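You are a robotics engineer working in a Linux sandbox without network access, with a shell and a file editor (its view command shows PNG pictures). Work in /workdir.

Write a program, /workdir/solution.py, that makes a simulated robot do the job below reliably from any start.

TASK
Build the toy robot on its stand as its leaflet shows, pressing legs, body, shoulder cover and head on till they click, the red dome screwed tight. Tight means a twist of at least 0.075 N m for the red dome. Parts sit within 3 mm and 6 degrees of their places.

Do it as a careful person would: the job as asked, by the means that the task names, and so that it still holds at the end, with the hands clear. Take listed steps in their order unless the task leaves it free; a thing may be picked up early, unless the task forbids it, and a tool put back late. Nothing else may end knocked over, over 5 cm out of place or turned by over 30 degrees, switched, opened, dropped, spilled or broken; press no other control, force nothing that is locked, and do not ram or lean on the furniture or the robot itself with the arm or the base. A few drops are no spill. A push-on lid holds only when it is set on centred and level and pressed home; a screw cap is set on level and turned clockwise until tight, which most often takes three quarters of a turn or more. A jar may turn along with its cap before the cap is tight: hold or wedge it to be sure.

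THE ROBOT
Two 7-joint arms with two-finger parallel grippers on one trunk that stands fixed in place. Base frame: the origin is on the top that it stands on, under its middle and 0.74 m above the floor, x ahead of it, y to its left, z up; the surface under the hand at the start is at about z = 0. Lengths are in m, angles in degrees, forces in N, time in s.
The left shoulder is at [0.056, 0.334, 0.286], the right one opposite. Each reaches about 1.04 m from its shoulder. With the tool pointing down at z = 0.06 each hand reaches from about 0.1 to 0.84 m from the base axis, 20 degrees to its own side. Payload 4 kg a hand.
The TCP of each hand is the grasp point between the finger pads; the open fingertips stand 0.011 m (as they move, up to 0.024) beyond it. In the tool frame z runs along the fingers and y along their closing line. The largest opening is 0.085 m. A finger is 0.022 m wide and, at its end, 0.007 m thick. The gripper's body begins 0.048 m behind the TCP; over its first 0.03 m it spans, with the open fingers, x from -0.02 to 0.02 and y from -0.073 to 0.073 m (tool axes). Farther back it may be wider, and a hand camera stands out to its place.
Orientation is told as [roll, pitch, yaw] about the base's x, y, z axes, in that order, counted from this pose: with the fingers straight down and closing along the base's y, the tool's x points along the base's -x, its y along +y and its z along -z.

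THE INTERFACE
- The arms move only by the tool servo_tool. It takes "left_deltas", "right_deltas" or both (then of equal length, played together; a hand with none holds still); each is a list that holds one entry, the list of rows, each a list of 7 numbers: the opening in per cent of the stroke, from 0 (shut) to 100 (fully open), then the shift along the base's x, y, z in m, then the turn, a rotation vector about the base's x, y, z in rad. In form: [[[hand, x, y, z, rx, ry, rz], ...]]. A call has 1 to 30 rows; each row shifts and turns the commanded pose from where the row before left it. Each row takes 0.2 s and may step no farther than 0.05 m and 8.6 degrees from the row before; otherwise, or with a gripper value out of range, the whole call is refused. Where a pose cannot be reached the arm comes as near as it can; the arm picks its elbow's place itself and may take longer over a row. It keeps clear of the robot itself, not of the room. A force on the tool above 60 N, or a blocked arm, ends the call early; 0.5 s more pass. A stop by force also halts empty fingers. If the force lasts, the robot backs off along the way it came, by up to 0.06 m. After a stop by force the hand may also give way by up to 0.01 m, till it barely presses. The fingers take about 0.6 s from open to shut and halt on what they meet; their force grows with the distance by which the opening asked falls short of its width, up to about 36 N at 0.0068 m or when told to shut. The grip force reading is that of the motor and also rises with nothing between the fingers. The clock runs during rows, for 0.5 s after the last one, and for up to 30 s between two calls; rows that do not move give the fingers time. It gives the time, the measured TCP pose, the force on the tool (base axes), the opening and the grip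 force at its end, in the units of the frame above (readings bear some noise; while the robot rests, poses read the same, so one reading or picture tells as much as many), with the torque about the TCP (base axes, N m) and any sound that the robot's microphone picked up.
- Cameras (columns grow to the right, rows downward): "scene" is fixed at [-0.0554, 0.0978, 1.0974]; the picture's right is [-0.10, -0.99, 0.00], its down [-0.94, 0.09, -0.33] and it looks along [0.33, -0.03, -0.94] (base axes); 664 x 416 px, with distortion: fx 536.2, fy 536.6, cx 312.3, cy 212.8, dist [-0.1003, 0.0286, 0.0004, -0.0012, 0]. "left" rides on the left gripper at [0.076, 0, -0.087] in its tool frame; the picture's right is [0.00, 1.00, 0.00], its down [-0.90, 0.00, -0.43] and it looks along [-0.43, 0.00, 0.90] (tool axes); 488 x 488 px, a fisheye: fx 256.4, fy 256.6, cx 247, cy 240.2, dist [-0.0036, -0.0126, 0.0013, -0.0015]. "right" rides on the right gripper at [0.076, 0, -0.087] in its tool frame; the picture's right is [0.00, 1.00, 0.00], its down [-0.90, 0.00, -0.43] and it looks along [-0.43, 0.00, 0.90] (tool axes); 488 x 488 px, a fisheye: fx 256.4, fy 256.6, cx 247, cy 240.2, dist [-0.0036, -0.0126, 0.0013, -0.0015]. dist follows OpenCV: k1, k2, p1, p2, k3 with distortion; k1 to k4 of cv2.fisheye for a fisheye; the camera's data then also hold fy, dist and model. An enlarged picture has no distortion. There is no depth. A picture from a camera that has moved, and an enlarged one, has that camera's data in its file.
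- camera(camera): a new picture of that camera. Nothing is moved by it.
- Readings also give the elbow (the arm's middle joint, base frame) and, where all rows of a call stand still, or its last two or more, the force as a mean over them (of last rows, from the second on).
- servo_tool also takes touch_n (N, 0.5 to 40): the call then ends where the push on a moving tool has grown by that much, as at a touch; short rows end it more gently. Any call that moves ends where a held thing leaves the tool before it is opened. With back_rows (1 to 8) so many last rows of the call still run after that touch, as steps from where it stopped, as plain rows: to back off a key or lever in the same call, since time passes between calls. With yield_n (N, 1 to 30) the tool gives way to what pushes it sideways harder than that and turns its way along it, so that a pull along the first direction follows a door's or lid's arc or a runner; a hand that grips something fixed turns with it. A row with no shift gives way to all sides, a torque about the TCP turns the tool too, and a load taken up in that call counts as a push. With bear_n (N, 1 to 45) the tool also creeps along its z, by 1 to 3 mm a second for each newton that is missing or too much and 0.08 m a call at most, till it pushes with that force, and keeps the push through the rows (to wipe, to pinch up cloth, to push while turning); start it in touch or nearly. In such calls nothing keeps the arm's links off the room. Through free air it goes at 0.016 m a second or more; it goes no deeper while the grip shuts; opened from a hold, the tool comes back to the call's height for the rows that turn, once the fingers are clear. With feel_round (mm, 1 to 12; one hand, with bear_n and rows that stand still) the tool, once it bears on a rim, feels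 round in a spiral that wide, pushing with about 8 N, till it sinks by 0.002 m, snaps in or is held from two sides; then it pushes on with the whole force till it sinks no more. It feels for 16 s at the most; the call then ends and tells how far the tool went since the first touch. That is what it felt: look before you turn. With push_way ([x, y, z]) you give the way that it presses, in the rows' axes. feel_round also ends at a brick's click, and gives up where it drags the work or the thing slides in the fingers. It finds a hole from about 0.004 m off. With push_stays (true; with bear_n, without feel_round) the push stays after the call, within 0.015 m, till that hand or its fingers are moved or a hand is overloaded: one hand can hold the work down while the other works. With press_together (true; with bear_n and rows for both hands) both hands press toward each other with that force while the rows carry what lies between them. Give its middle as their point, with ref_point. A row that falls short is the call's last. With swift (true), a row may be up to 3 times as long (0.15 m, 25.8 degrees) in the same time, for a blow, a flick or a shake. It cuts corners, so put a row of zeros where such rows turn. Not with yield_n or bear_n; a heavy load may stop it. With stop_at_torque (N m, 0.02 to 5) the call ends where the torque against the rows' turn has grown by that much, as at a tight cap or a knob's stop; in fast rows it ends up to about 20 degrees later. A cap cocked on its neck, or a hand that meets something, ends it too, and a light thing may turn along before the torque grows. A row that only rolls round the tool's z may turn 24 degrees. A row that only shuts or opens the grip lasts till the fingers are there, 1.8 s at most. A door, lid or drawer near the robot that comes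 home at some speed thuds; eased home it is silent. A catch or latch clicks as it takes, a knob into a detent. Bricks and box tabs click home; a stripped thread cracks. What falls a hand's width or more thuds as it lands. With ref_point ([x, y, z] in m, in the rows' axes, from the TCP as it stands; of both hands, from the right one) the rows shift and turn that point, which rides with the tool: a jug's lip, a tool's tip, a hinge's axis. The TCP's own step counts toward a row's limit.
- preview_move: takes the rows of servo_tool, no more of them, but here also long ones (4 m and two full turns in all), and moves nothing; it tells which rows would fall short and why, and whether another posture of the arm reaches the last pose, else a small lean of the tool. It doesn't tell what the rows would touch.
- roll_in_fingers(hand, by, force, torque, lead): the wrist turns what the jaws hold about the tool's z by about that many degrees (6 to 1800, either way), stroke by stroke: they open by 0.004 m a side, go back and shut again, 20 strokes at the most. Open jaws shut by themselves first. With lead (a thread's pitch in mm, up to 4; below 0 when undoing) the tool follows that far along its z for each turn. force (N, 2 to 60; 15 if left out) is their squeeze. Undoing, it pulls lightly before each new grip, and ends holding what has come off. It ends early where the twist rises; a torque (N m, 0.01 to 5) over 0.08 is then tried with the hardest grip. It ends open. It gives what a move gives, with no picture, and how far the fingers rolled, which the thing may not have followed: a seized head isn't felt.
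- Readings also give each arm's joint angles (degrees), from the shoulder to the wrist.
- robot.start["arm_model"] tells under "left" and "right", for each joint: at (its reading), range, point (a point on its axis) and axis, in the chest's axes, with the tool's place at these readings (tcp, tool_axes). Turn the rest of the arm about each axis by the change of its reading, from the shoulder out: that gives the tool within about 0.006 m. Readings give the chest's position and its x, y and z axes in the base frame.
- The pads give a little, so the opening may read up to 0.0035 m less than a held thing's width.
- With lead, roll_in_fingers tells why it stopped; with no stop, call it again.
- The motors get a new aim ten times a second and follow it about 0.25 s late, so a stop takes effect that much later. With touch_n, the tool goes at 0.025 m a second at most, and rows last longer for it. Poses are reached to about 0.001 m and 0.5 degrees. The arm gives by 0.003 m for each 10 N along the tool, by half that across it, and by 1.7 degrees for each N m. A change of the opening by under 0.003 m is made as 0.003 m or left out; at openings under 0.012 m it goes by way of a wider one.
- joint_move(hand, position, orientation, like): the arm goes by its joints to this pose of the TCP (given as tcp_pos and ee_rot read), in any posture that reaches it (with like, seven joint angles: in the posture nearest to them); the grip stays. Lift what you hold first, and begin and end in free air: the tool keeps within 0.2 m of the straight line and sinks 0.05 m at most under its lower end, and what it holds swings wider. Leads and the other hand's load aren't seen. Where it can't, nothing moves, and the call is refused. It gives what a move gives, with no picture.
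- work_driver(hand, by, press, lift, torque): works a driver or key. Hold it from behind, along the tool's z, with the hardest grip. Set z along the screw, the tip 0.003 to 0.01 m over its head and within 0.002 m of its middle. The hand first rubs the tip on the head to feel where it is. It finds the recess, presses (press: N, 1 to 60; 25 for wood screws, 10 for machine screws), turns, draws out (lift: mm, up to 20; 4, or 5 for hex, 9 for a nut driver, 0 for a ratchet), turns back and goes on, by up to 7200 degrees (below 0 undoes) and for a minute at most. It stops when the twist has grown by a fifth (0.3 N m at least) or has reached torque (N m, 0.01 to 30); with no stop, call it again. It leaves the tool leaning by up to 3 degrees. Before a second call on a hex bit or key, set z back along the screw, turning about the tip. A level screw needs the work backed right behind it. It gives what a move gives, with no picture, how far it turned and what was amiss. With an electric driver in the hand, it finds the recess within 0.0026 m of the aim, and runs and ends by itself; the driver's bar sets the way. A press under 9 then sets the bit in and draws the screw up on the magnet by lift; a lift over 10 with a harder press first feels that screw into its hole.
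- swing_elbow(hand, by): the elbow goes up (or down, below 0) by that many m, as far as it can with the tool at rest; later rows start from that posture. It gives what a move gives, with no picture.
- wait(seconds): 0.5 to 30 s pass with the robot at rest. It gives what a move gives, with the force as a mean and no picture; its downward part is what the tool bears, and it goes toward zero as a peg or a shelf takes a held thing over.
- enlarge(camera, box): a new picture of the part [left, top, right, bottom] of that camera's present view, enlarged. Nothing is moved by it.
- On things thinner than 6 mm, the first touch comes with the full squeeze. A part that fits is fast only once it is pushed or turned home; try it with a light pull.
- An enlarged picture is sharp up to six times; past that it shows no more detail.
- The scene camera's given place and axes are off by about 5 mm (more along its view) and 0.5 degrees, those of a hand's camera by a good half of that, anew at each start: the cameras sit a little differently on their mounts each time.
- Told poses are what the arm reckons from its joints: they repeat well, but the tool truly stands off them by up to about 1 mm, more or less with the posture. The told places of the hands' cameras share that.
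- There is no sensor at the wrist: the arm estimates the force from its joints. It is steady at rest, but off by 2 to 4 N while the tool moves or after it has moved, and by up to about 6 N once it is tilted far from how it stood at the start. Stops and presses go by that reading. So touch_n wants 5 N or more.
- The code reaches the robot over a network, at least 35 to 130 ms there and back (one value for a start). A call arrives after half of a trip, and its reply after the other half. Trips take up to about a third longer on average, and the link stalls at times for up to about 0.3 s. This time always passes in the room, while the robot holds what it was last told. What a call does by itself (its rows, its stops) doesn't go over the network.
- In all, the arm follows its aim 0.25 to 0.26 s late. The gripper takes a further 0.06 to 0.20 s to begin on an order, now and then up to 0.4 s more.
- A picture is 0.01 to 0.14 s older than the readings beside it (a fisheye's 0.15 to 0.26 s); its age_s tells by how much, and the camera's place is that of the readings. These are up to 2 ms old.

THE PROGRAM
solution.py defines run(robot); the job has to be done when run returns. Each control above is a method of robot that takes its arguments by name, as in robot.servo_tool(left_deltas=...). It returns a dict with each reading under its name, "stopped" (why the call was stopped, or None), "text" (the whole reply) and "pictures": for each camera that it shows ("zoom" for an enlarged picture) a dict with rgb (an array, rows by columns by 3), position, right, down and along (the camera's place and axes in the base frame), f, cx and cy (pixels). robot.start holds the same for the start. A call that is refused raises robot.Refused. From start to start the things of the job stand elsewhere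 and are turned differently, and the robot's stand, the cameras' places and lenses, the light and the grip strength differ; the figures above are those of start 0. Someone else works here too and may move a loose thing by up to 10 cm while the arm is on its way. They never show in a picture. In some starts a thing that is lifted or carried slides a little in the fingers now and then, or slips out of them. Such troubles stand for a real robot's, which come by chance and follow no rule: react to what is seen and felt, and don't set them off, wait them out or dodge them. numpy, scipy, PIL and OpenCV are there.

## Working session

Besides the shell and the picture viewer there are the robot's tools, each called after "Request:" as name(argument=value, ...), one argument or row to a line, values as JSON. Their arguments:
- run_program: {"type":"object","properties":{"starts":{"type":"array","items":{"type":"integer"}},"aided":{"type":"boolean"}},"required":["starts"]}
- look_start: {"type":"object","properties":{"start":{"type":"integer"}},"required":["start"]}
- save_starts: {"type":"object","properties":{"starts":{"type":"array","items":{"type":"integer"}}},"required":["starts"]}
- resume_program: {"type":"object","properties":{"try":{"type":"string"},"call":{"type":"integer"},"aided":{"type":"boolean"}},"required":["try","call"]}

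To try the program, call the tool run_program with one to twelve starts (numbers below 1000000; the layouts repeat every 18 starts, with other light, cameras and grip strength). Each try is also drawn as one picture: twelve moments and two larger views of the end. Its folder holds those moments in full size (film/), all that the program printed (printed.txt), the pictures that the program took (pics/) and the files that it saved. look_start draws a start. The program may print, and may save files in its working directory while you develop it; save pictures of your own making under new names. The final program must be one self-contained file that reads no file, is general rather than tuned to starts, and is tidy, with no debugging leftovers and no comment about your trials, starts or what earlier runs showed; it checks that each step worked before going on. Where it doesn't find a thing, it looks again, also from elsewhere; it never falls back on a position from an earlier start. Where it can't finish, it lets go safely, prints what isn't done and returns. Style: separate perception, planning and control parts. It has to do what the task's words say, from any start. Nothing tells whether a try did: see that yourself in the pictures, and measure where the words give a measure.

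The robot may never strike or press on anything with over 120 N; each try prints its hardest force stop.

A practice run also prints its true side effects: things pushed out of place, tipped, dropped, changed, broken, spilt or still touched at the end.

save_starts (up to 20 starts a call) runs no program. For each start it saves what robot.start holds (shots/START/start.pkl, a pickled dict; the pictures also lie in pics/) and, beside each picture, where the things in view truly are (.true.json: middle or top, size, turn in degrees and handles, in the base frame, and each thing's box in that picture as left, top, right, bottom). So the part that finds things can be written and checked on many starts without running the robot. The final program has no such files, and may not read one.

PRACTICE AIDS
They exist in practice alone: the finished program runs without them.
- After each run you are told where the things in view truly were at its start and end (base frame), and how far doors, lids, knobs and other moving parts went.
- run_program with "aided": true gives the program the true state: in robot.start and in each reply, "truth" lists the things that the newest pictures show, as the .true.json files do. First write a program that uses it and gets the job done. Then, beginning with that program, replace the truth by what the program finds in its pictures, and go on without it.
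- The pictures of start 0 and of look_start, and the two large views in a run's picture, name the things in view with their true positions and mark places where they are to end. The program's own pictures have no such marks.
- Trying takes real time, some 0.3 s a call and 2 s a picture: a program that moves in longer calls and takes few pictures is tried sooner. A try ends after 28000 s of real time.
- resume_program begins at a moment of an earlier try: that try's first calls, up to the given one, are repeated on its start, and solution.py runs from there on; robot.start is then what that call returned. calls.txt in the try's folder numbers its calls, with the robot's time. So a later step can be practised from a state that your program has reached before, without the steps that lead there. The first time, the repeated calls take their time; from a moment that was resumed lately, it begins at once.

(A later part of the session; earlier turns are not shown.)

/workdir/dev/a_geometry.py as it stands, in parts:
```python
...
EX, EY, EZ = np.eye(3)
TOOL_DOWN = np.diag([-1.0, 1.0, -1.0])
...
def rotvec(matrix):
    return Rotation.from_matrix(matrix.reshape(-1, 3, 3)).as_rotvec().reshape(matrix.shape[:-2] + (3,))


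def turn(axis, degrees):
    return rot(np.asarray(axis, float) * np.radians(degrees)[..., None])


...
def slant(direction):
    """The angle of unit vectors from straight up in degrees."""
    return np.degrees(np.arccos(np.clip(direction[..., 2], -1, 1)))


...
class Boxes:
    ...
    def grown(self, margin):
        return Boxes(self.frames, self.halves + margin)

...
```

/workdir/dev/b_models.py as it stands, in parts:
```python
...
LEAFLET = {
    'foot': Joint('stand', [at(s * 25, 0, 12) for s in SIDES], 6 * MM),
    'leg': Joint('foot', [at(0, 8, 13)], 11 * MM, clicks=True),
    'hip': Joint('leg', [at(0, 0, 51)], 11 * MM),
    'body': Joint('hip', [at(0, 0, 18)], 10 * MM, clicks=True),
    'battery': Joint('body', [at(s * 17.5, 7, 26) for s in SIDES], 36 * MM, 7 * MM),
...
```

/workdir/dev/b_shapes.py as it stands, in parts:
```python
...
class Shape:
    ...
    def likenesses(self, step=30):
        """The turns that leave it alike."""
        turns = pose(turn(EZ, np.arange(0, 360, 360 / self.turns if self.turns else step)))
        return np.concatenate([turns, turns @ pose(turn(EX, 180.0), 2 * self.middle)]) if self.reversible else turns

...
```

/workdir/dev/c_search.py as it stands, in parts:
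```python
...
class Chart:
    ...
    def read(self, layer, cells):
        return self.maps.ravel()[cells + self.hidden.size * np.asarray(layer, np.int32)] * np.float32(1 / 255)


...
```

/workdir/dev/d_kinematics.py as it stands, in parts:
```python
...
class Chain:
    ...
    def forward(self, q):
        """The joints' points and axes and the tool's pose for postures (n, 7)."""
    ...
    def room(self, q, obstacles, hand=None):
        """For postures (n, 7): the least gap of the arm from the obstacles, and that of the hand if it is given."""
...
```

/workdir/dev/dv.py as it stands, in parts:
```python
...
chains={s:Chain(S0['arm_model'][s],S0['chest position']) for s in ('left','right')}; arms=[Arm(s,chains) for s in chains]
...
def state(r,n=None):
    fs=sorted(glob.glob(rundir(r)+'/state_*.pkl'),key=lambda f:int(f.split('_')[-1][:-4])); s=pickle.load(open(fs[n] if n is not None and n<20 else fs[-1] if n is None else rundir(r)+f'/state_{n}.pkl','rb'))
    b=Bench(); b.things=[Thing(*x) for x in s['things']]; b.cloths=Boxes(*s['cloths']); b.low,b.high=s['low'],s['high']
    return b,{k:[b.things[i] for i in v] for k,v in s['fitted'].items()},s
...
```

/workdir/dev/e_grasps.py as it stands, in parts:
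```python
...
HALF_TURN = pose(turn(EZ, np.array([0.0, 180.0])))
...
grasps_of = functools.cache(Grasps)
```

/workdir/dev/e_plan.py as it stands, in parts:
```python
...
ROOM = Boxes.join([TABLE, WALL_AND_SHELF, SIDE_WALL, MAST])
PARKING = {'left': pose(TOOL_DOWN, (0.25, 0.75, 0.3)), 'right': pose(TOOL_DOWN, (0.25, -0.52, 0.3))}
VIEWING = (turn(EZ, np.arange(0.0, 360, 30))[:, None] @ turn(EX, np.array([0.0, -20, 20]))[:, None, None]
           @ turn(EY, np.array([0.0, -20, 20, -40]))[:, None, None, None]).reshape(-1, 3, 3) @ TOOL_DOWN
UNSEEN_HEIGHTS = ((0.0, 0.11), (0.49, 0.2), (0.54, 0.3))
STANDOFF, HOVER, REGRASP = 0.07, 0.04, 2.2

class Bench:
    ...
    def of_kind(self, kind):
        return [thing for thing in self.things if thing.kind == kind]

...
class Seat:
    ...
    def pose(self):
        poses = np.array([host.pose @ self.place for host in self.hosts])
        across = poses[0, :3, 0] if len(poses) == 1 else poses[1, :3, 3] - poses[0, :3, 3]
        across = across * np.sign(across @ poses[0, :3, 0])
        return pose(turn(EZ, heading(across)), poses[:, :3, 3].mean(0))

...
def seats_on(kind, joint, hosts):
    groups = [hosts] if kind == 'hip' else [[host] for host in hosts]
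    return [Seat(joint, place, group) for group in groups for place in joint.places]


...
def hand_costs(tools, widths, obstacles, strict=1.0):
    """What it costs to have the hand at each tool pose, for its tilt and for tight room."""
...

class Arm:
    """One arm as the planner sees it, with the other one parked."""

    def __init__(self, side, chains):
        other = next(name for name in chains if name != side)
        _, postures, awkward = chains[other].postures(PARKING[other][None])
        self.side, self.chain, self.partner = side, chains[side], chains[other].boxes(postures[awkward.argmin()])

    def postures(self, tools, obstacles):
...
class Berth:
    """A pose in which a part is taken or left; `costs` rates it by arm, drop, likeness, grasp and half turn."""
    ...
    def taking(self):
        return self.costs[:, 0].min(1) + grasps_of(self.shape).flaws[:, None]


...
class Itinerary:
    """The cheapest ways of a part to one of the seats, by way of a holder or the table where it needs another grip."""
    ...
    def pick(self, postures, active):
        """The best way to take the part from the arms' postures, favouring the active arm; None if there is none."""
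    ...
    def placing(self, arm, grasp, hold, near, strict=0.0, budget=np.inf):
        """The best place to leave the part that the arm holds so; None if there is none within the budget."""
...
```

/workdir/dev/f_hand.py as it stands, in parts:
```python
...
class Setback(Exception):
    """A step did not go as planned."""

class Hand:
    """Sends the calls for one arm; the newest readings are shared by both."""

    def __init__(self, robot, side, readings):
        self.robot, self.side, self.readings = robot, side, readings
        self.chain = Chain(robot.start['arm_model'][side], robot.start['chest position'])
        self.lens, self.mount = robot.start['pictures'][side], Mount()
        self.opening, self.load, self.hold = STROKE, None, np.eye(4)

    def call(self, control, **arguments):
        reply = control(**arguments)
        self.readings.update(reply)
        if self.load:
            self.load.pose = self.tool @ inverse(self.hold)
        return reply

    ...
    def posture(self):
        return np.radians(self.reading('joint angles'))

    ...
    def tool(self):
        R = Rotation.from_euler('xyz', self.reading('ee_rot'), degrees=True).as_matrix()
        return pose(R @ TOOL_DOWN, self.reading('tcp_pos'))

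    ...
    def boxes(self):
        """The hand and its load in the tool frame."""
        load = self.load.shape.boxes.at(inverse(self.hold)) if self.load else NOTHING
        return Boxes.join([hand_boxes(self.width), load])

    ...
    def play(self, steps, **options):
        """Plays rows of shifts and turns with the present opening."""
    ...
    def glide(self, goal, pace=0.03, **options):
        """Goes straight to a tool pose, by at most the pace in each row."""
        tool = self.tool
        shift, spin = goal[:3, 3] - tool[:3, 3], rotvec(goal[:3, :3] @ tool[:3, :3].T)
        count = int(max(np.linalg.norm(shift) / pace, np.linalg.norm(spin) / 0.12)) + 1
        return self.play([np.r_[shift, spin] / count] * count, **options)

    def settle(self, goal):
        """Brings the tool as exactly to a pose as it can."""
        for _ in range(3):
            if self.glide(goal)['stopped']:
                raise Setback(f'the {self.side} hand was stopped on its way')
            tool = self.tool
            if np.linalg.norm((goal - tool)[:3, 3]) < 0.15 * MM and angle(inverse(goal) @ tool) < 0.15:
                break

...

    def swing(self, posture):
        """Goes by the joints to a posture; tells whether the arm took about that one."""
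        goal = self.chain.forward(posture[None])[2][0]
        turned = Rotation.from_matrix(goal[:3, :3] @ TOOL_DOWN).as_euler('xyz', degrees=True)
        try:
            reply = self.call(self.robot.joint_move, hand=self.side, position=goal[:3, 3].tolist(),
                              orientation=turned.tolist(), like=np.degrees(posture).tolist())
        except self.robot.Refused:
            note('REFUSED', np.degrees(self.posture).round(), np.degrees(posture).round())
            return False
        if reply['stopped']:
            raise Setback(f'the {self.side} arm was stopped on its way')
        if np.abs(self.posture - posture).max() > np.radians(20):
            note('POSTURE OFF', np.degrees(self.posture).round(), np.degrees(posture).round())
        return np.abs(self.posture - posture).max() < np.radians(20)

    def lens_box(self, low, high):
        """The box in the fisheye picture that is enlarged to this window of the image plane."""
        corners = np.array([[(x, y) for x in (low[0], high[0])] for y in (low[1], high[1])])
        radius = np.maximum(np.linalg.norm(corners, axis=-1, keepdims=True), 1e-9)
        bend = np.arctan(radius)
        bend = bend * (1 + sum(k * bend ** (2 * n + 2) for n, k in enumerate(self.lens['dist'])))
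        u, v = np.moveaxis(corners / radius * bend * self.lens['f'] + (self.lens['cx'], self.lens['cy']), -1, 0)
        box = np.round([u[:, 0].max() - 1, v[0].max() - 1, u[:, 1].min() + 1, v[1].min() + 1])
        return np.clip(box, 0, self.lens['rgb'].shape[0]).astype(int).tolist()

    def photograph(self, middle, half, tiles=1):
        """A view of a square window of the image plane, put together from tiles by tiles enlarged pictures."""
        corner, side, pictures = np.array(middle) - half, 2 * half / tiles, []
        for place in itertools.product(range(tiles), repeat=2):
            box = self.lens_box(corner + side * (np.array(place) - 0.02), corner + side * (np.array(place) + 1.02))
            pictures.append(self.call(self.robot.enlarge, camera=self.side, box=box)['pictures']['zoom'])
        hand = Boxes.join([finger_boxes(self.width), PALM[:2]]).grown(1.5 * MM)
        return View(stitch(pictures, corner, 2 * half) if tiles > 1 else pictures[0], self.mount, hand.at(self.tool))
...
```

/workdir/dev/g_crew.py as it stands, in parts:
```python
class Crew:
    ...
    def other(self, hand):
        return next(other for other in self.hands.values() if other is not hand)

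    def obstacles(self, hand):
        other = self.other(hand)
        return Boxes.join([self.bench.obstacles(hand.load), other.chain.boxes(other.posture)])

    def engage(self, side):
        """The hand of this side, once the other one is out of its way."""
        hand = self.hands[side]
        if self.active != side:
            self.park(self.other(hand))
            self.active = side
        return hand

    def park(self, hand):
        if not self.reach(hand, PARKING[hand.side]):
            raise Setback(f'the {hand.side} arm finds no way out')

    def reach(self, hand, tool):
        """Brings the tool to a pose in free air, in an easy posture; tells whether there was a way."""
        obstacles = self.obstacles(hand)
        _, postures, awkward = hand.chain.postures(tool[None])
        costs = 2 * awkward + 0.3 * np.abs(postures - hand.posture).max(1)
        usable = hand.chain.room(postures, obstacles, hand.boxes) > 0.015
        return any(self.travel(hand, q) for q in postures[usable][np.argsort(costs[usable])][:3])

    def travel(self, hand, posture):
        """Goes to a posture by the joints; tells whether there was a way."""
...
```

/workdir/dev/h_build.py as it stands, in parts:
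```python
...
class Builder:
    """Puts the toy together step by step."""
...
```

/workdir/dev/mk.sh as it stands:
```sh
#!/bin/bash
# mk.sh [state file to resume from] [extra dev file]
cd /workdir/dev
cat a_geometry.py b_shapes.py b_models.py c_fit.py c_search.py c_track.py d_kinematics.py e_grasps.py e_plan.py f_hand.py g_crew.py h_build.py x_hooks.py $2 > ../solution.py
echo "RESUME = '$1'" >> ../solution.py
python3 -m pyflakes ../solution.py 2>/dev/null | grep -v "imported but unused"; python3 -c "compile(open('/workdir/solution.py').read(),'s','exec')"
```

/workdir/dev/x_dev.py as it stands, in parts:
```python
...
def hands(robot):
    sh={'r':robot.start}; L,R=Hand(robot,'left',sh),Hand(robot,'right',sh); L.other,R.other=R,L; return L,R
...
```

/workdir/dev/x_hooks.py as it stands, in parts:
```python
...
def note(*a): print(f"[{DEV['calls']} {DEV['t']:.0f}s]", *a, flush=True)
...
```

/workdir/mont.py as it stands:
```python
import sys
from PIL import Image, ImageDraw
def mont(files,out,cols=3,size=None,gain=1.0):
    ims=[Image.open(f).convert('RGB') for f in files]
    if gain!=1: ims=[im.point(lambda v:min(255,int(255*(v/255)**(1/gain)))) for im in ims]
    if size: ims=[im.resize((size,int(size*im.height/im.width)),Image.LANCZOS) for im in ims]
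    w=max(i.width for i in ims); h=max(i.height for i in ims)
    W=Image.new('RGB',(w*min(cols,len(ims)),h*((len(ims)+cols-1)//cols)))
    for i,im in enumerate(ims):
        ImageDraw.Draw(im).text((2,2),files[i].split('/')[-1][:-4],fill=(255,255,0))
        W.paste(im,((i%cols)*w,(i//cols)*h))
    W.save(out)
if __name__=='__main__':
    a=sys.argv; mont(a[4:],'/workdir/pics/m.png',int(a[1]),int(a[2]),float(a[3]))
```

```bash
cd /workdir/dev; sed -i "s/        except self.robot.Refused:/        except self.robot.Refused as why:/; s/note('REFUSED', np.degrees(self.posture).round(), np.degrees(posture).round())/note('REFUSED', np.degrees(self.posture).round(), np.degrees(posture).round(), goal[:3, 3], why)/" f_hand.py; ls ../runs/015_start0/state*; ./mk.sh /workdir/runs/015_start0/state_1170.pkl; sed -n '1,22p;52,253p' d_kinematics.py
```

```text
../runs/015_start0/state_1008.pkl
../runs/015_start0/state_1170.pkl
../runs/015_start0/state_834.pkl


# ======================================================================================================================
# Planning: the robot's own shape, its postures and its ways
# ======================================================================================================================

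STROKE = 0.085
PAD_HALF_WIDTH, PAD_LENGTH = 0.011, 0.0375
CAMERA_PLACE = np.array([0.076, 0.0, -0.087])
CAMERA_AXES = unit([[0, 1, 0], [-0.903, 0, -0.43], [-0.43, 0, 0.903]]).T
TABLE = Boxes.spanning((-0.5, 1.0, -1.5, 1.5, -0.2, 0.0))
WALL_AND_SHELF = Boxes.spanning((0.68, 1.0, -1.5, 1.5, 0.0, 1.2), (0.41, 1.0, -1.5, 1.5, 0.725, 1.2))
SIDE_WALL = Boxes.spanning((-1.0, 1.0, -1.5, -0.67, 0.0, 1.2))
MAST = Boxes.spanning((-0.08, 0.09, -0.065, 0.065, 0.0, 0.14), (-0.5, 0.03, -0.09, 0.09, 0.0, 0.3),
                      (-0.5, -0.03, -0.14, 0.14, 0.0, 1.0))


def tip_reach(width):
    """How far the fingertips stand beyond the TCP at this opening."""
    return np.sqrt(0.0575 ** 2 - (width / 2 - 0.0057) ** 2) - 0.0331


    return Boxes.join([finger_boxes(w) for w in widths] + [PALM])


class Chain:
    """The kinematics of one arm; joint angles are in radians."""

    SWIVELS = np.radians([0, -15, 15, -30, 30, -50, 50, -75, 75])
    LINKS = ((1, 3, 9, 0.052), (3, 5, 8, 0.047), (5, 6, 4, 0.043))

    def __init__(self, model, chest):
        T, points, axes = pose(p=chest), [], []
        for point, axis, reading in zip(np.array(model['point']), unit(model['axis']), model['at']):
            points.append(carry(T, [point])[0])
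            axes.append(T[:3, :3] @ axis)
            T = T @ pose(turn(axis, -reading), point - turn(axis, -reading) @ point)
        self.points, self.axes = np.array(points), np.array(axes)
        self.tool = T @ pose(Rotation.from_matrix(np.array(model['tool_axes']).T).as_matrix(), model['tcp'])
        self.low, self.high = np.radians(model['range']).T
        self.low[3] = np.radians(20.0)
        self.signs = np.sign(self.axes[:, 1] + self.axes[:, 2])
        self.shoulder = np.r_[self.points[0, :2], self.points[1, 2]]
        x, y, z = self.shoulder
        self.column = Boxes.spanning((x - 0.05, x + 0.05, y - 0.05, y + 0.05, 0.0, z + 0.045))
        self.radii = np.concatenate([np.full(count, radius) for _, _, count, radius in self.LINKS])

    def forward(self, q):
        """The joints' points and axes and the tool's pose for postures (n, 7)."""
        R, p = np.tile(np.eye(3), (len(q), 1, 1)), np.zeros((len(q), 3))
        points, axes = np.empty((len(q), 7, 3)), np.empty((len(q), 7, 3))
        for k, (point, axis) in enumerate(zip(self.points, self.axes)):
            points[:, k], axes[:, k] = R @ point + p, R @ axis
            K = np.cross(np.eye(3), axis)
            R = R @ (np.eye(3) + np.sin(q[:, k, None, None]) * K + (1 - np.cos(q[:, k, None, None])) * (K @ K))
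            p = points[:, k] - R @ point
        return points, axes, pose(R, p) @ self.tool

    def solve(self, goals, q, steps=4):
        """Moves the postures as little as it can onto the tool poses; also tells which got there."""
        q = q.copy()
        for step in range(steps + 1):
            points, axes, T = self.forward(q)
            E = goals[..., :3, :3] @ T[:, :3, :3].transpose(0, 2, 1)
            spin = np.stack([E[:, 2, 1] - E[:, 1, 2], E[:, 0, 2] - E[:, 2, 0], E[:, 1, 0] - E[:, 0, 1]], 1) / 2
            error = np.c_[goals[..., :3, 3] - T[:, :3, 3], 0.3 * spin]
            if step < steps:
                J = np.concatenate([np.cross(axes, T[:, None, :3, 3] - points), 0.3 * axes], 2)
                q += (J @ np.linalg.solve(J.transpose(0, 2, 1) @ J + 1e-5 * np.eye(6), error[..., None]))[..., 0]
        return q, (np.linalg.norm(error, axis=1) < 0.001) & (angle(E) < 5)

    def slack(self, q):
        """How far the postures are from the nearest joint limit, in degrees."""
        return np.degrees(np.minimum(q - self.low, self.high - q).min(-1))

    def postures(self, goals, slack=5.0):
        """Elbow-up postures for tool poses (n, 4, 4): the index of the pose, the posture and its awkwardness."""
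        def euler(M):
            bend = np.arccos(np.clip(M[..., 2, 2], -1, 1))
            first, last = np.arctan2(M[..., 1, 2], M[..., 0, 2]), np.arctan2(M[..., 2, 1], -M[..., 2, 0])
            return np.stack([first, bend, last], -1), np.stack([first + np.pi, -bend, last + np.pi], -1)

        upper, lower = self.points[3, 2] - self.points[1, 2], self.points[5, 2] - self.points[3, 2]
        reach = goals[:, :3, 3] - goals[:, :3, 2] * (self.tool[2, 3] - self.points[5, 2]) - self.shoulder
        span = np.maximum(np.linalg.norm(reach, axis=1), 1e-6)
        elbow = np.arccos(np.clip((span ** 2 - upper ** 2 - lower ** 2) / (2 * upper * lower), -1, 1))
        lift = np.arccos(np.clip((span ** 2 + upper ** 2 - lower ** 2) / (2 * upper * span), -1, 1))
        along = unit(reach)
        y = (rot(along[:, None] * self.SWIVELS[:, None]) @ unit(np.cross(EZ, along))[:, None, :, None])[..., 0]
        z = (rot(-y * lift[:, None, None]) @ along[:, None, :, None])[..., 0]
        R_upper = np.stack([np.cross(y, z), y, z], -1)
        R_lower = R_upper @ rot(EY * elbow[:, None])[:, None]
        R_wrist = np.swapaxes(R_lower, -1, -2) @ (goals[:, :3, :3] @ self.tool[:3, :3].T)[:, None]
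        bend = np.broadcast_to(elbow[:, None, None], y.shape[:2] + (1,))
        q = np.stack([np.concatenate([euler(R_upper)[0], bend, wrist], -1) for wrist in euler(R_wrist)], 2)
        q = (q * self.signs + np.pi) % (2 * np.pi) - np.pi
        index, swivel, branch = np.nonzero(self.slack(q) > slack)
        q, reached = self.solve(goals[index], q[index, swivel, branch], 3)
        keep = reached & (self.slack(q) > slack)
        awkward = (np.abs(self.SWIVELS[swivel]) + 0.06 * np.maximum(20 - self.slack(q), 0)
                   + ramp(np.degrees(q[:, 5]), 20, 0) + 0.5 * np.maximum(np.abs(q[:, 4]) - 1.5, 0))
        return index[keep], q[keep], awkward[keep]

    def follow(self, q, goals):
        """The postures along a row of near tool poses, or None where a joint would run out."""
        way = [q]
        for goal in goals:
            step, reached = self.solve(goal, way[-1][None], 3)
            if not reached[0] or self.slack(step[0]) < min(2.5, self.slack(q) - 0.2):
                return None
            way.append(step[0])
        return np.array(way)

    def spheres(self, points):
        return np.concatenate([points[:, a, None] + np.linspace(0, 1, count)[:, None]
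                               * (points[:, b] - points[:, a])[:, None] for a, b, count, _ in self.LINKS], 1)

    def boxes(self, q):
        """The arm in this posture as an obstacle for the other arm."""
        points, _, tool = self.forward(q[None])
        links = [Boxes([pose(align(EZ, points[0, b] - points[0, a]), (points[0, a] + points[0, b]) / 2)],
                       [(r, r, np.linalg.norm(points[0, b] - points[0, a]) / 2 + r)]) for a, b, _, r in self.LINKS]
        return Boxes.join(links + [self.column, hand_boxes(STROKE).at(tool[0])])

    def room(self, q, obstacles, hand=None):
        """For postures (n, 7): the least gap of the arm from the obstacles, and that of the hand if it is given."""
        points, _, tools = self.forward(q)
        spheres = self.spheres(points)
        tall = obstacles[obstacles.highest() > min(spheres[..., 2].min(initial=1.0) - 0.1, 0.5)]
        gaps = (tall.distances(spheres).min(-1) - self.radii).min(-1) - 0.005
        gaps = np.minimum(gaps, (self.column.distances(spheres[:, 10:])[..., 0] - self.radii[10:]).min(-1) - 0.01)
        wrist = carry(tools, [(0, 0, -0.04), (0, 0, -0.11), (0.07, 0, -0.1), (0.05, 0, -0.15), (0, 0, -0.18)])
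        fold = np.linalg.norm(wrist[:, :, None] - spheres[:, None, :9], axis=-1).min((1, 2)) - 0.115
        gaps = np.minimum(gaps, fold)
        if hand is not None:
            gaps = np.minimum(gaps, hand.at(tools).gap(Boxes.join([obstacles, self.column.grown(0.01)]), 0.04))
        return gaps


class Router:
    """Finds ways in joint space on which the arm, the hand and its load keep clear."""

    def __init__(self, chain, obstacles, hand, ends, seed=0):
        self.chain, self.obstacles, self.hand = chain, obstacles, hand
        self.ends, self.end_gaps = np.array(ends), chain.room(np.array(ends), obstacles, hand)
        self.random = np.random.default_rng(seed)

    def clear(self, q):
        """Two and a half centimetres are kept, less only close to an end of the way that has less."""
        away = np.linalg.norm(q[:, None] - self.ends, axis=-1)
        wanted = np.minimum((np.minimum(self.end_gaps, 0.015) - 0.003 + 0.04 * away).min(1), 0.025)
        return self.chain.room(q, self.obstacles, self.hand) > wanted

    def passable(self, a, b):
        q = np.linspace(a, b, int(np.linalg.norm(b - a) / 0.04) + 3)
        return self.clear(q[::5]).all() and self.clear(q).all()

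    def raised(self, q):
        """Postures near q with the tool higher up."""
        tool, found = self.chain.forward(q[None])[2][0], []
        for way in (EZ, unit(EZ - 0.5 * EX), unit(EZ - tool[:3, 2])):
            steps = [q]
            for height in np.arange(0.03, 0.25, 0.03):
                step = self.chain.follow(steps[-1], [shifted(tool, way * height)])
                if step is None:
                    break
                steps.append(step[-1])
            found += steps[2::3]
        return [v for v in found if self.passable(q, v)][:5]

    def route(self, roundabout=False):
        """The postures to pass, from after the first end to the last; None if no way is found."""
        start, goal = self.ends
        if not roundabout and self.passable(start, goal):
            return [goal]
        firsts, lasts = [[]] + [[v] for v in self.raised(start)], [[]] + [[v] for v in self.raised(goal)]
        ways = sorted(([start] + a + b + [goal] for a in firsts for b in lasts if a or b), key=self.length)
        for way in [] if roundabout else ways:
            if all(self.passable(a, b) for a, b in zip(way[:3], way[1:])):
                return way[1:]
        return self.search([[start] + a for a in firsts], [[goal] + b for b in lasts], roundabout)

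    @staticmethod
    def length(way):
        return np.abs(np.diff(way, axis=0)).max(1).sum() + 0.3 * len(way)

    def waypoints(self, count=150):
        """Easy postures with the tool high over the table and pointing nearly down."""
        places = self.chain.forward(self.ends)[2][:, :3, 3]
        low, high = (0.15, places[:, 1].min() - 0.1, 0.2), (0.45, places[:, 1].max() + 0.1, 0.45)
        R = turn(EZ, self.random.uniform(0, 360, count)) @ rot(self.random.normal(size=(count, 3)) * 0.25) @ TOOL_DOWN
        _, q, awkward = self.chain.postures(pose(R, self.random.uniform(low, high, (count, 3))), 10.0)
        q = q[awkward < 0.6]
        return q[self.clear(q)]

    def search(self, from_start, from_goal, roundabout):
        """Grows a tree of ways from each end through easy postures until the two meet."""
        for q in sorted(self.waypoints(), key=lambda q: self.length([self.ends[0], q, self.ends[1]]))[:60]:
            links = []
            for tree in (from_start, from_goal):
                nearest = sorted(tree, key=lambda way: np.linalg.norm(way[-1] - q))[:3]
                links.append(next((way + [q] for way in nearest if self.passable(way[-1], q)), None))
                tree += links[-1:] if links[-1] else []
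            if all(links):
                way = links[0] + links[1][-2::-1]
                return (way if roundabout else self.shorten(way))[1:]
        return None

    def shorten(self, way):
        k = 1
        while k < len(way) - 1:
            if self.passable(way[k - 1], way[k + 1]):
                del way[k]
            else:
                k += 1
        return way

    def pieces(self, a, b):
        """Splits a move by the joints so that the tool stays near the straight line of each piece."""
        places = self.chain.forward(np.linspace(a, b, 21))[2][:, :3, 3]
        stray = np.linalg.norm(places - np.linspace(places[0], places[-1], 21), axis=1).max()
        if stray < 0.12 and places[:, 2].min() > places[[0, -1], 2].min() - 0.03:
            return [b]
        return self.pieces(a, (a + b) / 2) + self.pieces((a + b) / 2, b)
```

Request:
resume_program(
  try="015_start0",
  call=1170,
)

```text
start 0: the program ran to its end; ended at 1667 s after 17 calls; force stops 0; side effects: none; picture: runs/016_start0/film.png
truly, at the start (base frame, m): robot stand middle [0.259, 0.104, 0.009], turned -91.0 degrees; robot foot middle [0.194, 0.225, 0.018], turned -91.0 degrees; robot foot middle [0.305, 0.355, 0.021], turned 111.0 degrees; robot hip block middle [0.389, 0.227, 0.023], turned -87.0 degrees; green battery middle [0.464, 0.215, 0.025], turned -154.0 degrees; green battery middle [0.212, 0.322, 0.034], turned 119.0 degrees; robot chest panel middle [0.251, 0.517, 0.009], turned -172.0 degrees; robot arm middle [0.33, -0.204, 0.02], turned -85.0 degrees; robot arm middle [0.433, -0.328, 0.013], turned 111.0 degrees; robot collar middle [0.187, -0.258, 0.005], turned -131.0 degrees; robot antenna middle [0.418, -0.087, 0.037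], turned -87.0 degrees; robot antenna middle [0.387, -0.159, 0.037], turned -87.0 degrees; robot leg middle [0.287, 0.299, 0.02], turned 11.0 degrees; robot leg middle [0.335, 0.5, 0.012], turned 62.0 degrees; robot body middle [0.453, 0.392, 0.03], turned -108.0 degrees; robot shoulder cover middle [0.189, -0.034, 0.025], turned -88.0 degrees
truly, at the end (base frame, m): robot stand middle [0.259, 0.104, 0.009], turned -91.0 degrees; robot foot middle [0.26, 0.129, 0.024], turned -91.0 degrees; robot foot middle [0.259, 0.078, 0.024], turned -91.0 degrees; robot hip block middle [0.268, 0.103, 0.09], turned -92.0 degrees; robot chest panel middle [0.233, 0.104, 0.129], turned -92.0 degrees; robot arm middle [0.266, 0.049, 0.117], turned -92.0 degrees; robot arm middle [0.27, 0.157, 0.117], turned 88.0 degrees; robot collar middle [0.187, -0.258, 0.005], turned -131.0 degrees; robot antenna middle [0.418, -0.087, 0.037], turned -87.0 degrees; robot antenna middle [0.386, -0.159, 0.037], turned -87.0 degrees; robot leg middle [0.268, 0.129, 0.056], turned -1.0 degrees; robot leg middle [0.267, 0.078, 0.056], turned -2.0 degrees; robot body middle [0.265, 0.103, 0.129], turned -92.0 degrees; robot shoulder cover middle [0.268, 0.103, 0.177], turned -92.0 degrees; robot head middle [0.447, 0.065, 0.024], turned 84.0 degrees; red dome middle [0.271, -0.292, 0.021], turned -95.0 degrees
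[1170 0s] ===== collar cpu 1
[1179 1654s] examine collar 137 2 [ 0.07  1.01 -0.27] [-32.77 176.33   2.61] share 0.63
[1180 1660s] REFUSED [ 71.  22.  -1. 104.  26.  47.  20.] [78. 51. -0. 66.  0. 63. 79.] [ 0.19 -0.26  0.1 ] it found no way there; nothing moved
[1180 1660s] REFUSED [ 71.  22.  -1. 104.  26.  47.  20.] [78. 51. -0. 66.  0. 63. 79.] [ 0.19 -0.26  0.1 ] it found no way there; nothing moved
[1182 1665s] REFUSED [56. 22. -2. 79.  2. 88. 64.] [78. 51. -0. 66.  0. 63. 79.] [ 0.19 -0.26  0.1 ] it found no way there; nothing moved
[1183 1667s] REFUSED [64. 34.  1. 79. 17. 72. 54.] [78. 51. -0. 66.  0. 63. 79.] [ 0.19 -0.26  0.1 ] it found no way there; nothing moved
Not finished: there is no way to the collar
```

```bash
cd /workdir/dev; python3 - <<'E'
p='f_hand.py'; s=open(p).read()
a=s.index("    def swing"); b=s.index("    def lens_box")
s=s[:a]+'''    def swing(self, posture):
        """Goes by the joints to a posture; tells whether the arm took about that one."""
        goal = self.chain.forward(posture[None])[2][0]
        turned = Rotation.from_matrix(goal[:3, :3] @ TOOL_DOWN).as_euler('xyz', degrees=True)
        try:
            reply = self.call(self.robot.joint_move, hand=self.side, position=goal[:3, 3].tolist(),
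                              orientation=turned.tolist(), like=np.degrees(posture).tolist())
        except self.robot.Refused as why:
            note('REFUSED', np.degrees(self.posture).round(), np.degrees(posture).round(), goal[:3, 3], why)
            return self.trace(posture)
        if reply['stopped']:
            raise Setback(f'the {self.side} arm was stopped on its way')
        if np.abs(self.posture - posture).max() > np.radians(20):
            note('POSTURE OFF', np.degrees(self.posture).round(), np.degrees(posture).round())
        return np.abs(self.posture - posture).max() < np.radians(20)

    def trace(self, posture):
        """Leads the tool along the way that a move by the joints would take, for as long as the arm keeps to that."""
        way = np.linspace(self.posture, posture, int(np.abs(posture - self.posture).sum() / 0.06) + 2)
        if min(way[0, 5], way[-1, 5]) < np.radians(15):
            return False
        tools = self.chain.forward(way)[2]
        for first in range(1, len(way), 6):
            poses = [self.tool, *tools[first:first + 6]]
            if self.play([row for a, b in zip(poses, poses[1:]) for row in rows_between(a, b, 0.04)])['stopped']:
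                raise Setback(f'the {self.side} arm was stopped on its way')
            note('trace', (self.tool - poses[-1])[:3, 3] * 1000, np.degrees(self.posture - way[first:first + 6][-1]).round())
            if (np.linalg.norm((self.tool - poses[-1])[:3, 3]) > 0.005
                    or np.abs(self.posture - way[first:first + 6][-1]).max() > np.radians(25)):
                return False
        return True

'''+s[b:]
a=s.index("        tool = self.tool\n        shift, spin"); b=s.index("    def settle")
s=s[:a]+"        return self.play(rows_between(self.tool, goal, pace), **options)\n\n"+s[b:]
s=s.replace('''class Hand:''','''def rows_between(start, goal, pace):
    """Equal steps from one tool pose straight to another."""
    shift, spin = goal[:3, 3] - start[:3, 3], rotvec(goal[:3, :3] @ start[:3, :3].T)
    count = int(max(np.linalg.norm(shift) / pace, np.linalg.norm(spin) / 0.12)) + 1
    return [np.r_[shift, spin] / count] * count


class Hand:''')
open(p,'w').write(s)
E
./mk.sh /workdir/runs/015_start0/state_1170.pkl
```

```text
(no output)
```

Request:
resume_program(
  try="015_start0",
  call=1170,
  aided=true,
)

```text
start 0: the program ran to its end; ended at 1703 s after 37 calls; force stops 0; side effects: none; picture: runs/017_start0/film.png
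truly, at the start (base frame, m): robot stand middle [0.259, 0.104, 0.009], turned -91.0 degrees; robot foot middle [0.194, 0.225, 0.018], turned -91.0 degrees; robot foot middle [0.305, 0.355, 0.021], turned 111.0 degrees; robot hip block middle [0.389, 0.227, 0.023], turned -87.0 degrees; green battery middle [0.464, 0.215, 0.025], turned -154.0 degrees; green battery middle [0.212, 0.322, 0.034], turned 119.0 degrees; robot chest panel middle [0.251, 0.517, 0.009], turned -172.0 degrees; robot arm middle [0.33, -0.204, 0.02], turned -85.0 degrees; robot arm middle [0.433, -0.328, 0.013], turned 111.0 degrees; robot collar middle [0.187, -0.258, 0.005], turned -131.0 degrees; robot antenna middle [0.418, -0.087, 0.037], turned -87.0 degrees; robot antenna middle [0.387, -0.159, 0.037], turned -87.0 degrees; robot leg middle [0.287, 0.299, 0.02], turned 11.0 degrees; robot leg middle [0.335, 0.5, 0.012], turned 62.0 degrees; robot body middle [0.453, 0.392, 0.03], turned -108.0 degrees; robot shoulder cover middle [0.189, -0.034, 0.025], turned -88.0 degrees
truly, at the end (base frame, m): robot stand middle [0.259, 0.104, 0.009], turned -91.0 degrees; robot foot middle [0.26, 0.129, 0.024], turned -91.0 degrees; robot foot middle [0.259, 0.078, 0.024], turned -91.0 degrees; robot hip block middle [0.268, 0.103, 0.09], turned -92.0 degrees; robot chest panel middle [0.233, 0.104, 0.129], turned -92.0 degrees; robot arm middle [0.266, 0.049, 0.117], turned -92.0 degrees; robot arm middle [0.27, 0.157, 0.117], turned 88.0 degrees; robot collar middle [0.187, -0.258, 0.005], turned -131.0 degrees; robot antenna middle [0.418, -0.087, 0.037], turned -87.0 degrees; robot antenna middle [0.386, -0.159, 0.037], turned -87.0 degrees; robot body middle [0.265, 0.103, 0.129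], turned -92.0 degrees; robot shoulder cover middle [0.268, 0.103, 0.177], turned -92.0 degrees; robot head middle [0.447, 0.065, 0.024], turned 84.0 degrees; red dome middle [0.271, -0.292, 0.021], turned -95.0 degrees; robot head parts board middle [0.337, -0.162, 0.045], turned -87.0 degrees; red t-shirt middle [0.453, -0.441, 0.032], its own corners (two of the hem, then the upper outer ends) [[0.374, -0.445, 0.001], [0.446, -0.437, 0.001], [0.502, -0.539, 0.001], [0.398, -0.365, 0.001]], the middle of its top edge [0.537, -0.464, 0.005], 20% lying open
[1170 0s] ===== collar cpu 0
[1179 1654s] examine collar 137 2 [-0.02  1.15 -0.01] [-12.33 179.27   1.92] share 0.66 truth-est [ 0.41 -0.18 -0.17] tilt 0 yaw -131.0
[1180 1659s] REFUSED [ 72.  22.  -1. 104.  26.  47.  20.] [78. 51. -0. 67. -0. 63. 63.] [ 0.19 -0.26  0.1 ] it found no way there; nothing moved
[1181 1661s] trace [-0.03 -0.91 -0.39] [-1.  0. -2. -1.  1.  1. -1.]
[1182 1663s] trace [0.25 0.56 0.06] [-3.  0. -5.  0.  3.  0. -3.]
[1183 1665s] trace [ 0.54  0.19 -0.27] [-5.  0. -7. -0.  5.  1. -4.]
[1184 1667s] trace [-0.51 -0.35  0.27] [ -6.   1. -10.  -0.   7.   1.  -5.]
[1185 1668s] trace [-0.49  0.67 -0.46] [ -7.   1. -12.  -0.   9.   1.  -7.]
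[1186 1670s] trace [ 0.63 -0.3   0.07] [ -7.   1. -14.  -1.  12.   2.  -9.]
[1187 1673s] trace [-0.25 -0.33  0.3 ] [-17.   5. -36.  -1.  31.   6. -20.]
[1188 1675s] REFUSED [ 51.  40. -22.  67.  11.  67.  40.] [78. 51. -0. 67. -0. 63. 63.] [ 0.19 -0.26  0.1 ] it found no way there; nothing moved
[1189 1677s] trace [-0.53  0.33 -0.75] [-3.  1. -5.  0.  4. -0. -3.]
[1190 1678s] trace [ 0.4  -0.49  0.28] [ -5.   2. -11.  -1.   8.   2.  -5.]
[1191 1680s] trace [-0.18 -0.34  0.45] [ -7.   2. -15.  -0.  13.   1.  -8.]
[1192 1682s] trace [ 0.08  0.2  -0.16] [ -9.   2. -20.  -0.  17.   2. -11.]
[1193 1683s] trace [12.78  2.09 12.47] [-12.   1. -24.  -1.  20.   3. -14.]
[1194 1686s] REFUSED [60. 40. -2. 44.  7. 93. 72.] [78. 51. -0. 67. -0. 63. 63.] [ 0.19 -0.26  0.1 ] it found no way there; nothing moved
[1195 1687s] trace [ 0.11 -0.47 -0.36] [-0. -0. -2.  1.  1. -1. -1.]
[1196 1689s] trace [ 0.05 -0.02 -0.17] [-2.  0. -4. -1.  2.  1. -1.]
[1197 1691s] trace [-0.05  0.31 -0.12] [-2. -0. -3.  0.  3. -0. -2.]
[1198 1693s] trace [ 0.17 -0.92  0.57] [-2.  0. -5. -0.  4.  0. -3.]
[1199 1694s] trace [20.68  1.19 21.37] [-4. -1. -6. -2.  5.  3. -2.]
[1200 1696s] REFUSED [62. 32. -2. 65.  6. 71. 59.] [78. 51. -0. 67. -0. 63. 63.] [ 0.19 -0.26  0.1 ] it found no way there; nothing moved
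[1201 1698s] trace [ 0.17 -1.02 -0.96] [-1.  0. -3. -0.  3.  0. -2.]
[1202 1699s] trace [-0.78  0.66  0.81] [-2.  0. -5. -0.  3.  0. -2.]
[1203 1703s] trace [11.78  0.09 12.87] [-26.  17. -70.  -2.  62.  20. -34.]
Not finished: there is no way to the collar
```

```bash
cd /workdir/dev; cat > /tmp/e3.py <<'E'
def run(robot):
    B=Builder(robot); c=B.crew; h=c.engage('left')
    c.reach(h,pose(turn(EZ,0.0)@TOOL_DOWN,(0.3,-0.2,0.25))); print(np.degrees(h.posture).round(), np.degrees(c.other(h).posture).round())
    def ask(p):
        r=robot.preview_move(left_deltas=[[[100]+[float(v) for v in np.array(p)-h.tool[:3,3]]+[0,0,0]]]); return r
    r=ask((0.17,-0.26,0.08)); print(list(r)); print(r['text'])
    for z in (0.02,0.1,0.2):
        for y in (-0.34,-0.26,-0.15,0.0):
            print(z,y,[re.sub(r'\s+',' ',ask((x,y,z))['text'])[:60] for x in (0.2,0.15)])
import re
E
./mk.sh /workdir/runs/015_start0/state_1170.pkl /tmp/e3.py
```

```text
(no output)
```

Request:
resume_program(
  try="015_start0",
  call=1170,
)

```text
start 0: the program ran to its end; ended at 1645 s after 26 calls; force stops 0; side effects: none; picture: runs/018_start0/film.png
truly, at the start (base frame, m): robot stand middle [0.259, 0.104, 0.009], turned -91.0 degrees; robot foot middle [0.194, 0.225, 0.018], turned -91.0 degrees; robot foot middle [0.305, 0.355, 0.021], turned 111.0 degrees; robot hip block middle [0.389, 0.227, 0.023], turned -87.0 degrees; green battery middle [0.464, 0.215, 0.025], turned -154.0 degrees; green battery middle [0.212, 0.322, 0.034], turned 119.0 degrees; robot chest panel middle [0.251, 0.517, 0.009], turned -172.0 degrees; robot arm middle [0.33, -0.204, 0.02], turned -85.0 degrees; robot arm middle [0.433, -0.328, 0.013], turned 111.0 degrees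; robot collar middle [0.187, -0.258, 0.005], turned -131.0 degrees; robot antenna middle [0.418, -0.087, 0.037], turned -87.0 degrees; robot antenna middle [0.387, -0.159, 0.037], turned -87.0 degrees; robot leg middle [0.287, 0.299, 0.02], turned 11.0 degrees; robot leg middle [0.335, 0.5, 0.012], turned 62.0 degrees; robot body middle [0.453, 0.392, 0.03], turned -108.0 degrees; robot shoulder cover middle [0.189, -0.034, 0.025], turned -88.0 degrees
truly, at the end (base frame, m): robot stand middle [0.259, 0.104, 0.009], turned -91.0 degrees; robot foot middle [0.26, 0.129, 0.024], turned -91.0 degrees; robot foot middle [0.259, 0.078, 0.024], turned -91.0 degrees; robot hip block middle [0.268, 0.103, 0.09], turned -92.0 degrees; robot chest panel middle [0.233, 0.104, 0.129], turned -92.0 degrees; robot arm middle [0.266, 0.049, 0.117], turned -92.0 degrees; robot arm middle [0.27, 0.157, 0.117], turned 88.0 degrees; robot collar middle [0.187, -0.258, 0.005], turned -131.0 degrees; robot antenna middle [0.418, -0.087, 0.037], turned -87.0 degrees; robot antenna middle [0.386, -0.159, 0.037], turned -87.0 degrees; robot leg middle [0.268, 0.129, 0.056], turned -1.0 degrees; robot leg middle [0.267, 0.078, 0.056], turned -2.0 degrees; robot body middle [0.265, 0.103, 0.129], turned -92.0 degrees; robot shoulder cover middle [0.268, 0.103, 0.177], turned -92.0 degrees; robot head middle [0.447, 0.065, 0.024], turned 84.0 degrees; red dome middle [0.271, -0.292, 0.021], turned -95.0 degrees
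[ 64.  40.  -4.  58.   2.  82. 113.] [  57.   16.  122.  114.  -14.   76. -110.]
['stopped', 'text', 'left hand would fall short', 'pictures']
left hand would fall short: row 1 (row 1: the arm would meet the other arm; short by 0.033 m and 0.0 degrees; no clear posture reaches the last pose from here; it does with the tool turned by [-15.0, 0.0, 0.0] degrees about the base axes)
0.02 -0.34 ['left hand would fall short: row 1 (row 1: the arm would meet', 'left hand would fall short: row 1 (row 1: the arm would meet']
0.02 -0.26 ['every row is in reach', 'left hand would fall short: row 1 (row 1: the arm would meet']
0.02 -0.15 ['every row is in reach', 'every row is in reach']
0.02 0.0 ['every row is in reach', 'every row is in reach']
0.1 -0.34 ['left hand would fall short: row 1 (row 1: the arm would meet', 'left hand would fall short: row 1 (row 1: the arm would meet']
0.1 -0.26 ['every row is in reach', 'left hand would fall short: row 1 (row 1: the arm would meet']
0.1 -0.15 ['every row is in reach', 'every row is in reach']
0.1 0.0 ['every row is in reach', 'every row is in reach']
0.2 -0.34 ['left hand would fall short: row 1 (row 1: the arm would meet', 'left hand would fall short: row 1 (row 1: the arm would meet']
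0.2 -0.26 ['left hand would fall short: row 1 (row 1: the arm would meet', 'left hand would fall short: row 1 (row 1: the arm would meet']
0.2 -0.15 ['every row is in reach', 'every row is in reach']
0.2 0.0 ['every row is in reach', 'every row is in reach']
```

```bash
cd /workdir/dev; python3 - <<'E'
p='e_plan.py'; s=open(p).read()
s=s.replace('''        other = next(name for name in chains if name != side)
        _, postures, awkward = chains[other].postures(PARKING[other][None])
        self.side, self.chain, self.partner = side, chains[side], chains[other].boxes(postures[awkward.argmin()])
''','''        other = next(name for name in chains if name != side)
        self.side, self.chain = side, chains[side]
        self.partner = chains[other].boxes(parked(other, chains[other])).grown(ARM_GAP)
''')
s=s.replace('''class Arm:''','''def parked(side, chain):
    _, postures, awkward = chain.postures(PARKING[side][None])
    return postures[awkward.argmin()]


class Arm:''')
s=s.replace("STANDOFF, HOVER, REGRASP = 0.07, 0.04, 2.2","STANDOFF, HOVER, ARM_GAP, REGRASP = 0.07, 0.04, 0.025, 2.2")
open(p,'w').write(s)
p='g_crew.py'; s=open(p).read()
s=s.replace("other.chain.boxes(other.posture)])","other.chain.boxes(other.posture).grown(ARM_GAP)])")
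s=s.replace("if not self.reach(hand, PARKING[hand.side]):","if not self.travel(hand, parked(hand.side, hand.chain)):")
open(p,'w').write(s)
E
cat > /tmp/e3.py <<'E'
_build=Builder.build
def build(self):
    self.crew.park(self.crew.hands['right']); print(np.degrees(self.crew.hands['right'].posture).round()); _build(self)
Builder.build=build
E
./mk.sh /workdir/runs/015_start0/state_1170.pkl /tmp/e3.py
```

```text
(no output)
```

Request:
resume_program(
  try="015_start0",
  call=1170,
  aided=true,
)

```text
start 0: the program ran to its end; ended at 1652 s after 9 calls; force stops 0; side effects: none; picture: runs/019_start0/film.png
truly, at the start (base frame, m): robot stand middle [0.259, 0.104, 0.009], turned -91.0 degrees; robot foot middle [0.194, 0.225, 0.018], turned -91.0 degrees; robot foot middle [0.305, 0.355, 0.021], turned 111.0 degrees; robot hip block middle [0.389, 0.227, 0.023], turned -87.0 degrees; green battery middle [0.464, 0.215, 0.025], turned -154.0 degrees; green battery middle [0.212, 0.322, 0.034], turned 119.0 degrees; robot chest panel middle [0.251, 0.517, 0.009], turned -172.0 degrees; robot arm middle [0.33, -0.204, 0.02], turned -85.0 degrees; robot arm middle [0.433, -0.328, 0.013], turned 111.0 degrees; robot collar middle [0.187, -0.258, 0.005], turned -131.0 degrees; robot antenna middle [0.418, -0.087, 0.037], turned -87.0 degrees; robot antenna middle [0.387, -0.159, 0.037], turned -87.0 degrees; robot leg middle [0.287, 0.299, 0.02], turned 11.0 degrees; robot leg middle [0.335, 0.5, 0.012], turned 62.0 degrees; robot body middle [0.453, 0.392, 0.03], turned -108.0 degrees; robot shoulder cover middle [0.189, -0.034, 0.025], turned -88.0 degrees
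truly, at the end (base frame, m): robot stand middle [0.259, 0.104, 0.009], turned -91.0 degrees; robot foot middle [0.26, 0.129, 0.024], turned -91.0 degrees; robot foot middle [0.259, 0.078, 0.024], turned -91.0 degrees; robot hip block middle [0.268, 0.103, 0.09], turned -92.0 degrees; robot chest panel middle [0.233, 0.104, 0.129], turned -92.0 degrees; robot arm middle [0.266, 0.049, 0.117], turned -92.0 degrees; robot arm middle [0.27, 0.157, 0.117], turned 88.0 degrees; robot collar middle [0.187, -0.258, 0.005], turned -131.0 degrees; robot antenna middle [0.418, -0.087, 0.037], turned -87.0 degrees; robot antenna middle [0.386, -0.159, 0.037], turned -87.0 degrees; robot leg middle [0.268, 0.129, 0.056], turned -1.0 degrees; robot leg middle [0.267, 0.078, 0.056], turned -2.0 degrees; robot body middle [0.265, 0.103, 0.129], turned -92.0 degrees; robot shoulder cover middle [0.268, 0.103, 0.177], turned -92.0 degrees; robot head middle [0.447, 0.065, 0.024], turned 84.0 degrees; red dome middle [0.271, -0.292, 0.021], turned -95.0 degrees
[  57.   16.  122.  114.  -14.   76. -110.]
[1171 1639s] ===== collar cpu 0
[1179 1651s] examine collar 137 2 [ 0.5   1.09 -0.07] [  28.11 -177.78   -1.17] share 0.63 truth-est [-0.12 -0.12 -0.11] tilt 0 yaw -131.0
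Not finished: the collar cannot be gripped
```

```bash
cd /workdir/dev; sed -i "s/'right': pose(TOOL_DOWN, (0.25, -0.52, 0.3))}/'right': pose(turn(EZ, -140.0) @ TOOL_DOWN, (-0.22, -0.54, 0.25))}/" e_plan.py; cat > /tmp/g.py <<'E'
exec(open('/workdir/dev/dv.py').read())
print(np.degrees([chains['right'].low,chains['right'].high]), [np.degrees(parked(s,chains[s])).round() for s in chains])
b,fitted,s=state('015_start0')
part=b.of_kind('collar')[0]
seats=seats_on('collar',LEAFLET['collar'],fitted['cover'])
it=Itinerary(b,arms,part,seats,REGRASP); post={k:parked(k,chains[k]) for k in chains}
start = Berth(part.shape, part.pose, it.obstacles, arms)
print(start.taking.min((1,2)), [(start.taking+x.leaving+x.onward).min((1,2)).round(1) for x in it.goals+it.stops])
pk=it.pick(post,'left'); print(pk.arm.side,np.degrees(pk.posture).round(), it.grasps.widths[pk.grasp], pk.hold[:3,2], pk.hold[:3,3]*1000)
pl=it.placing(pk.arm,pk.grasp,pk.hold,pk.posture); print(np.degrees(pl.posture).round(), pl.seat and pl.seat.joint.host, pl.pose[:3,3], pl.drop)
E
python3 /tmp/g.py | sed 's/np.float64//g'; python3 mont.py 2>/dev/null; python3 -c "
import cv2;a=cv2.imread('/workdir/start0/pics/000_scene.png');import glob
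b=cv2.imread(sorted(glob.glob('/workdir/shots/1/pics/*scene.png'))[0]);import numpy as np;cv2.imwrite('/workdir/pics/m.png',np.hstack([a,b]))"
```

```text
[[-175. -126. -175.   20. -175. -117. -175.]
 [ 175.  126.  175.  145.  175.  117.  175.]] [array([ -66.,   21.,    0.,   81.,   -0.,   78., -114.]), array([ -83.,   21.,   80.,  109.,  -23.,   69., -149.])]
[inf inf] [array([inf, inf]), array([inf, inf])]Traceback (most recent call last):
  File "/tmp/g.py", line 9, in <module>
    pk=it.pick(post,'left'); print(pk.arm.side,np.degrees(pk.posture).round(), it.grasps.widths[pk.grasp], pk.hold[:3,2], pk.hold[:3,3]*1000)
                                   ^^^^^^
AttributeError: 'NoneType' object has no attribute 'arm'
```

View /workdir/pics/m.png

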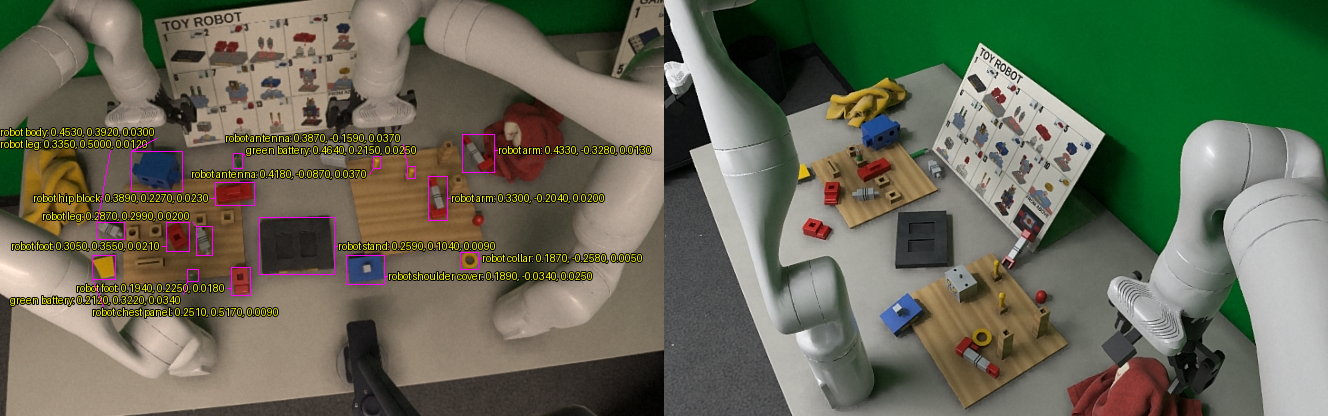

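```bash
cd /workdir/dev; python3 - <<'E'
p='e_plan.py'; s=open(p).read()
a=s.index("PARKING = "); b=s.index("VIEWING = ")
s=s[:a]+"PARKING = {'left': np.radians([-70, 21, 0, 81, 0, 78, -90]), 'right': np.radians([-140, 15, 0, 100, 0, 65, -90])}\n"+s[b:]
a=s.index("def parked"); b=s.index("class Arm:")
s=s[:a]+s[b:]
s=s.replace("parked(other, chains[other])","PARKING[other]")
open(p,'w').write(s)
p='g_crew.py'; s=open(p).read()
s=s.replace("parked(hand.side, hand.chain)","PARKING[hand.side]")
open(p,'w').write(s)
E
cat > /tmp/g.py <<'E'
exec(open('/workdir/dev/dv.py').read())
for s in chains: print(chains[s].forward(PARKING[s][None])[2][0][:3])
b,fitted,s=state('015_start0')
part=b.of_kind('collar')[0]; g=grasps_of(part.shape); ob=b.obstacles(part)
tools=(part.pose@part.shape.likenesses())[:,None,None]@(g.tools[:,None]@HALF_TURN)
c=hand_costs(tools,g.widths[:,None],ob); T=tools[np.isfinite(c)]; print(len(T), np.unique(slant(-T[:,:3,2]).round(),return_counts=True))
for a in arms:
    i,q,aw=a.chain.postures(T); r1=a.chain.room(q,ROOM); r2=a.chain.room(q,a.partner); print(a.side,len(i),np.sort(np.minimum(r1,r2))[-5:]*1000, np.sort(aw)[:5])
    if len(i): k=np.minimum(r1,r2).argmax(); print(np.degrees(q[k]), r1[k], r2[k], aw[k], T[i[k]][:3,2])
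E
python3 /tmp/g.py | sed 's/np.float64//g'
```

```text
[[-0.94  0.34  0.    0.22]
 [ 0.34  0.94  0.    0.76]
 [ 0.    0.   -1.    0.3 ]]
[[-0.64  0.77  0.   -0.24]
 [ 0.77  0.64  0.   -0.58]
 [-0.    0.   -1.    0.25]]
120 (array([1.]), array([120]))
left 1936 [1.85 1.85 1.85 1.85 1.85] [0. 0. 0. 0. 0.]
[ 61.51  61.95 -34.52  67.5   34.26  61.2   83.85] 0.11220405484713766 0.001849863629001418 0.5235987755982988 [-0.01  0.01 -1.  ]
right 0 [] []
```

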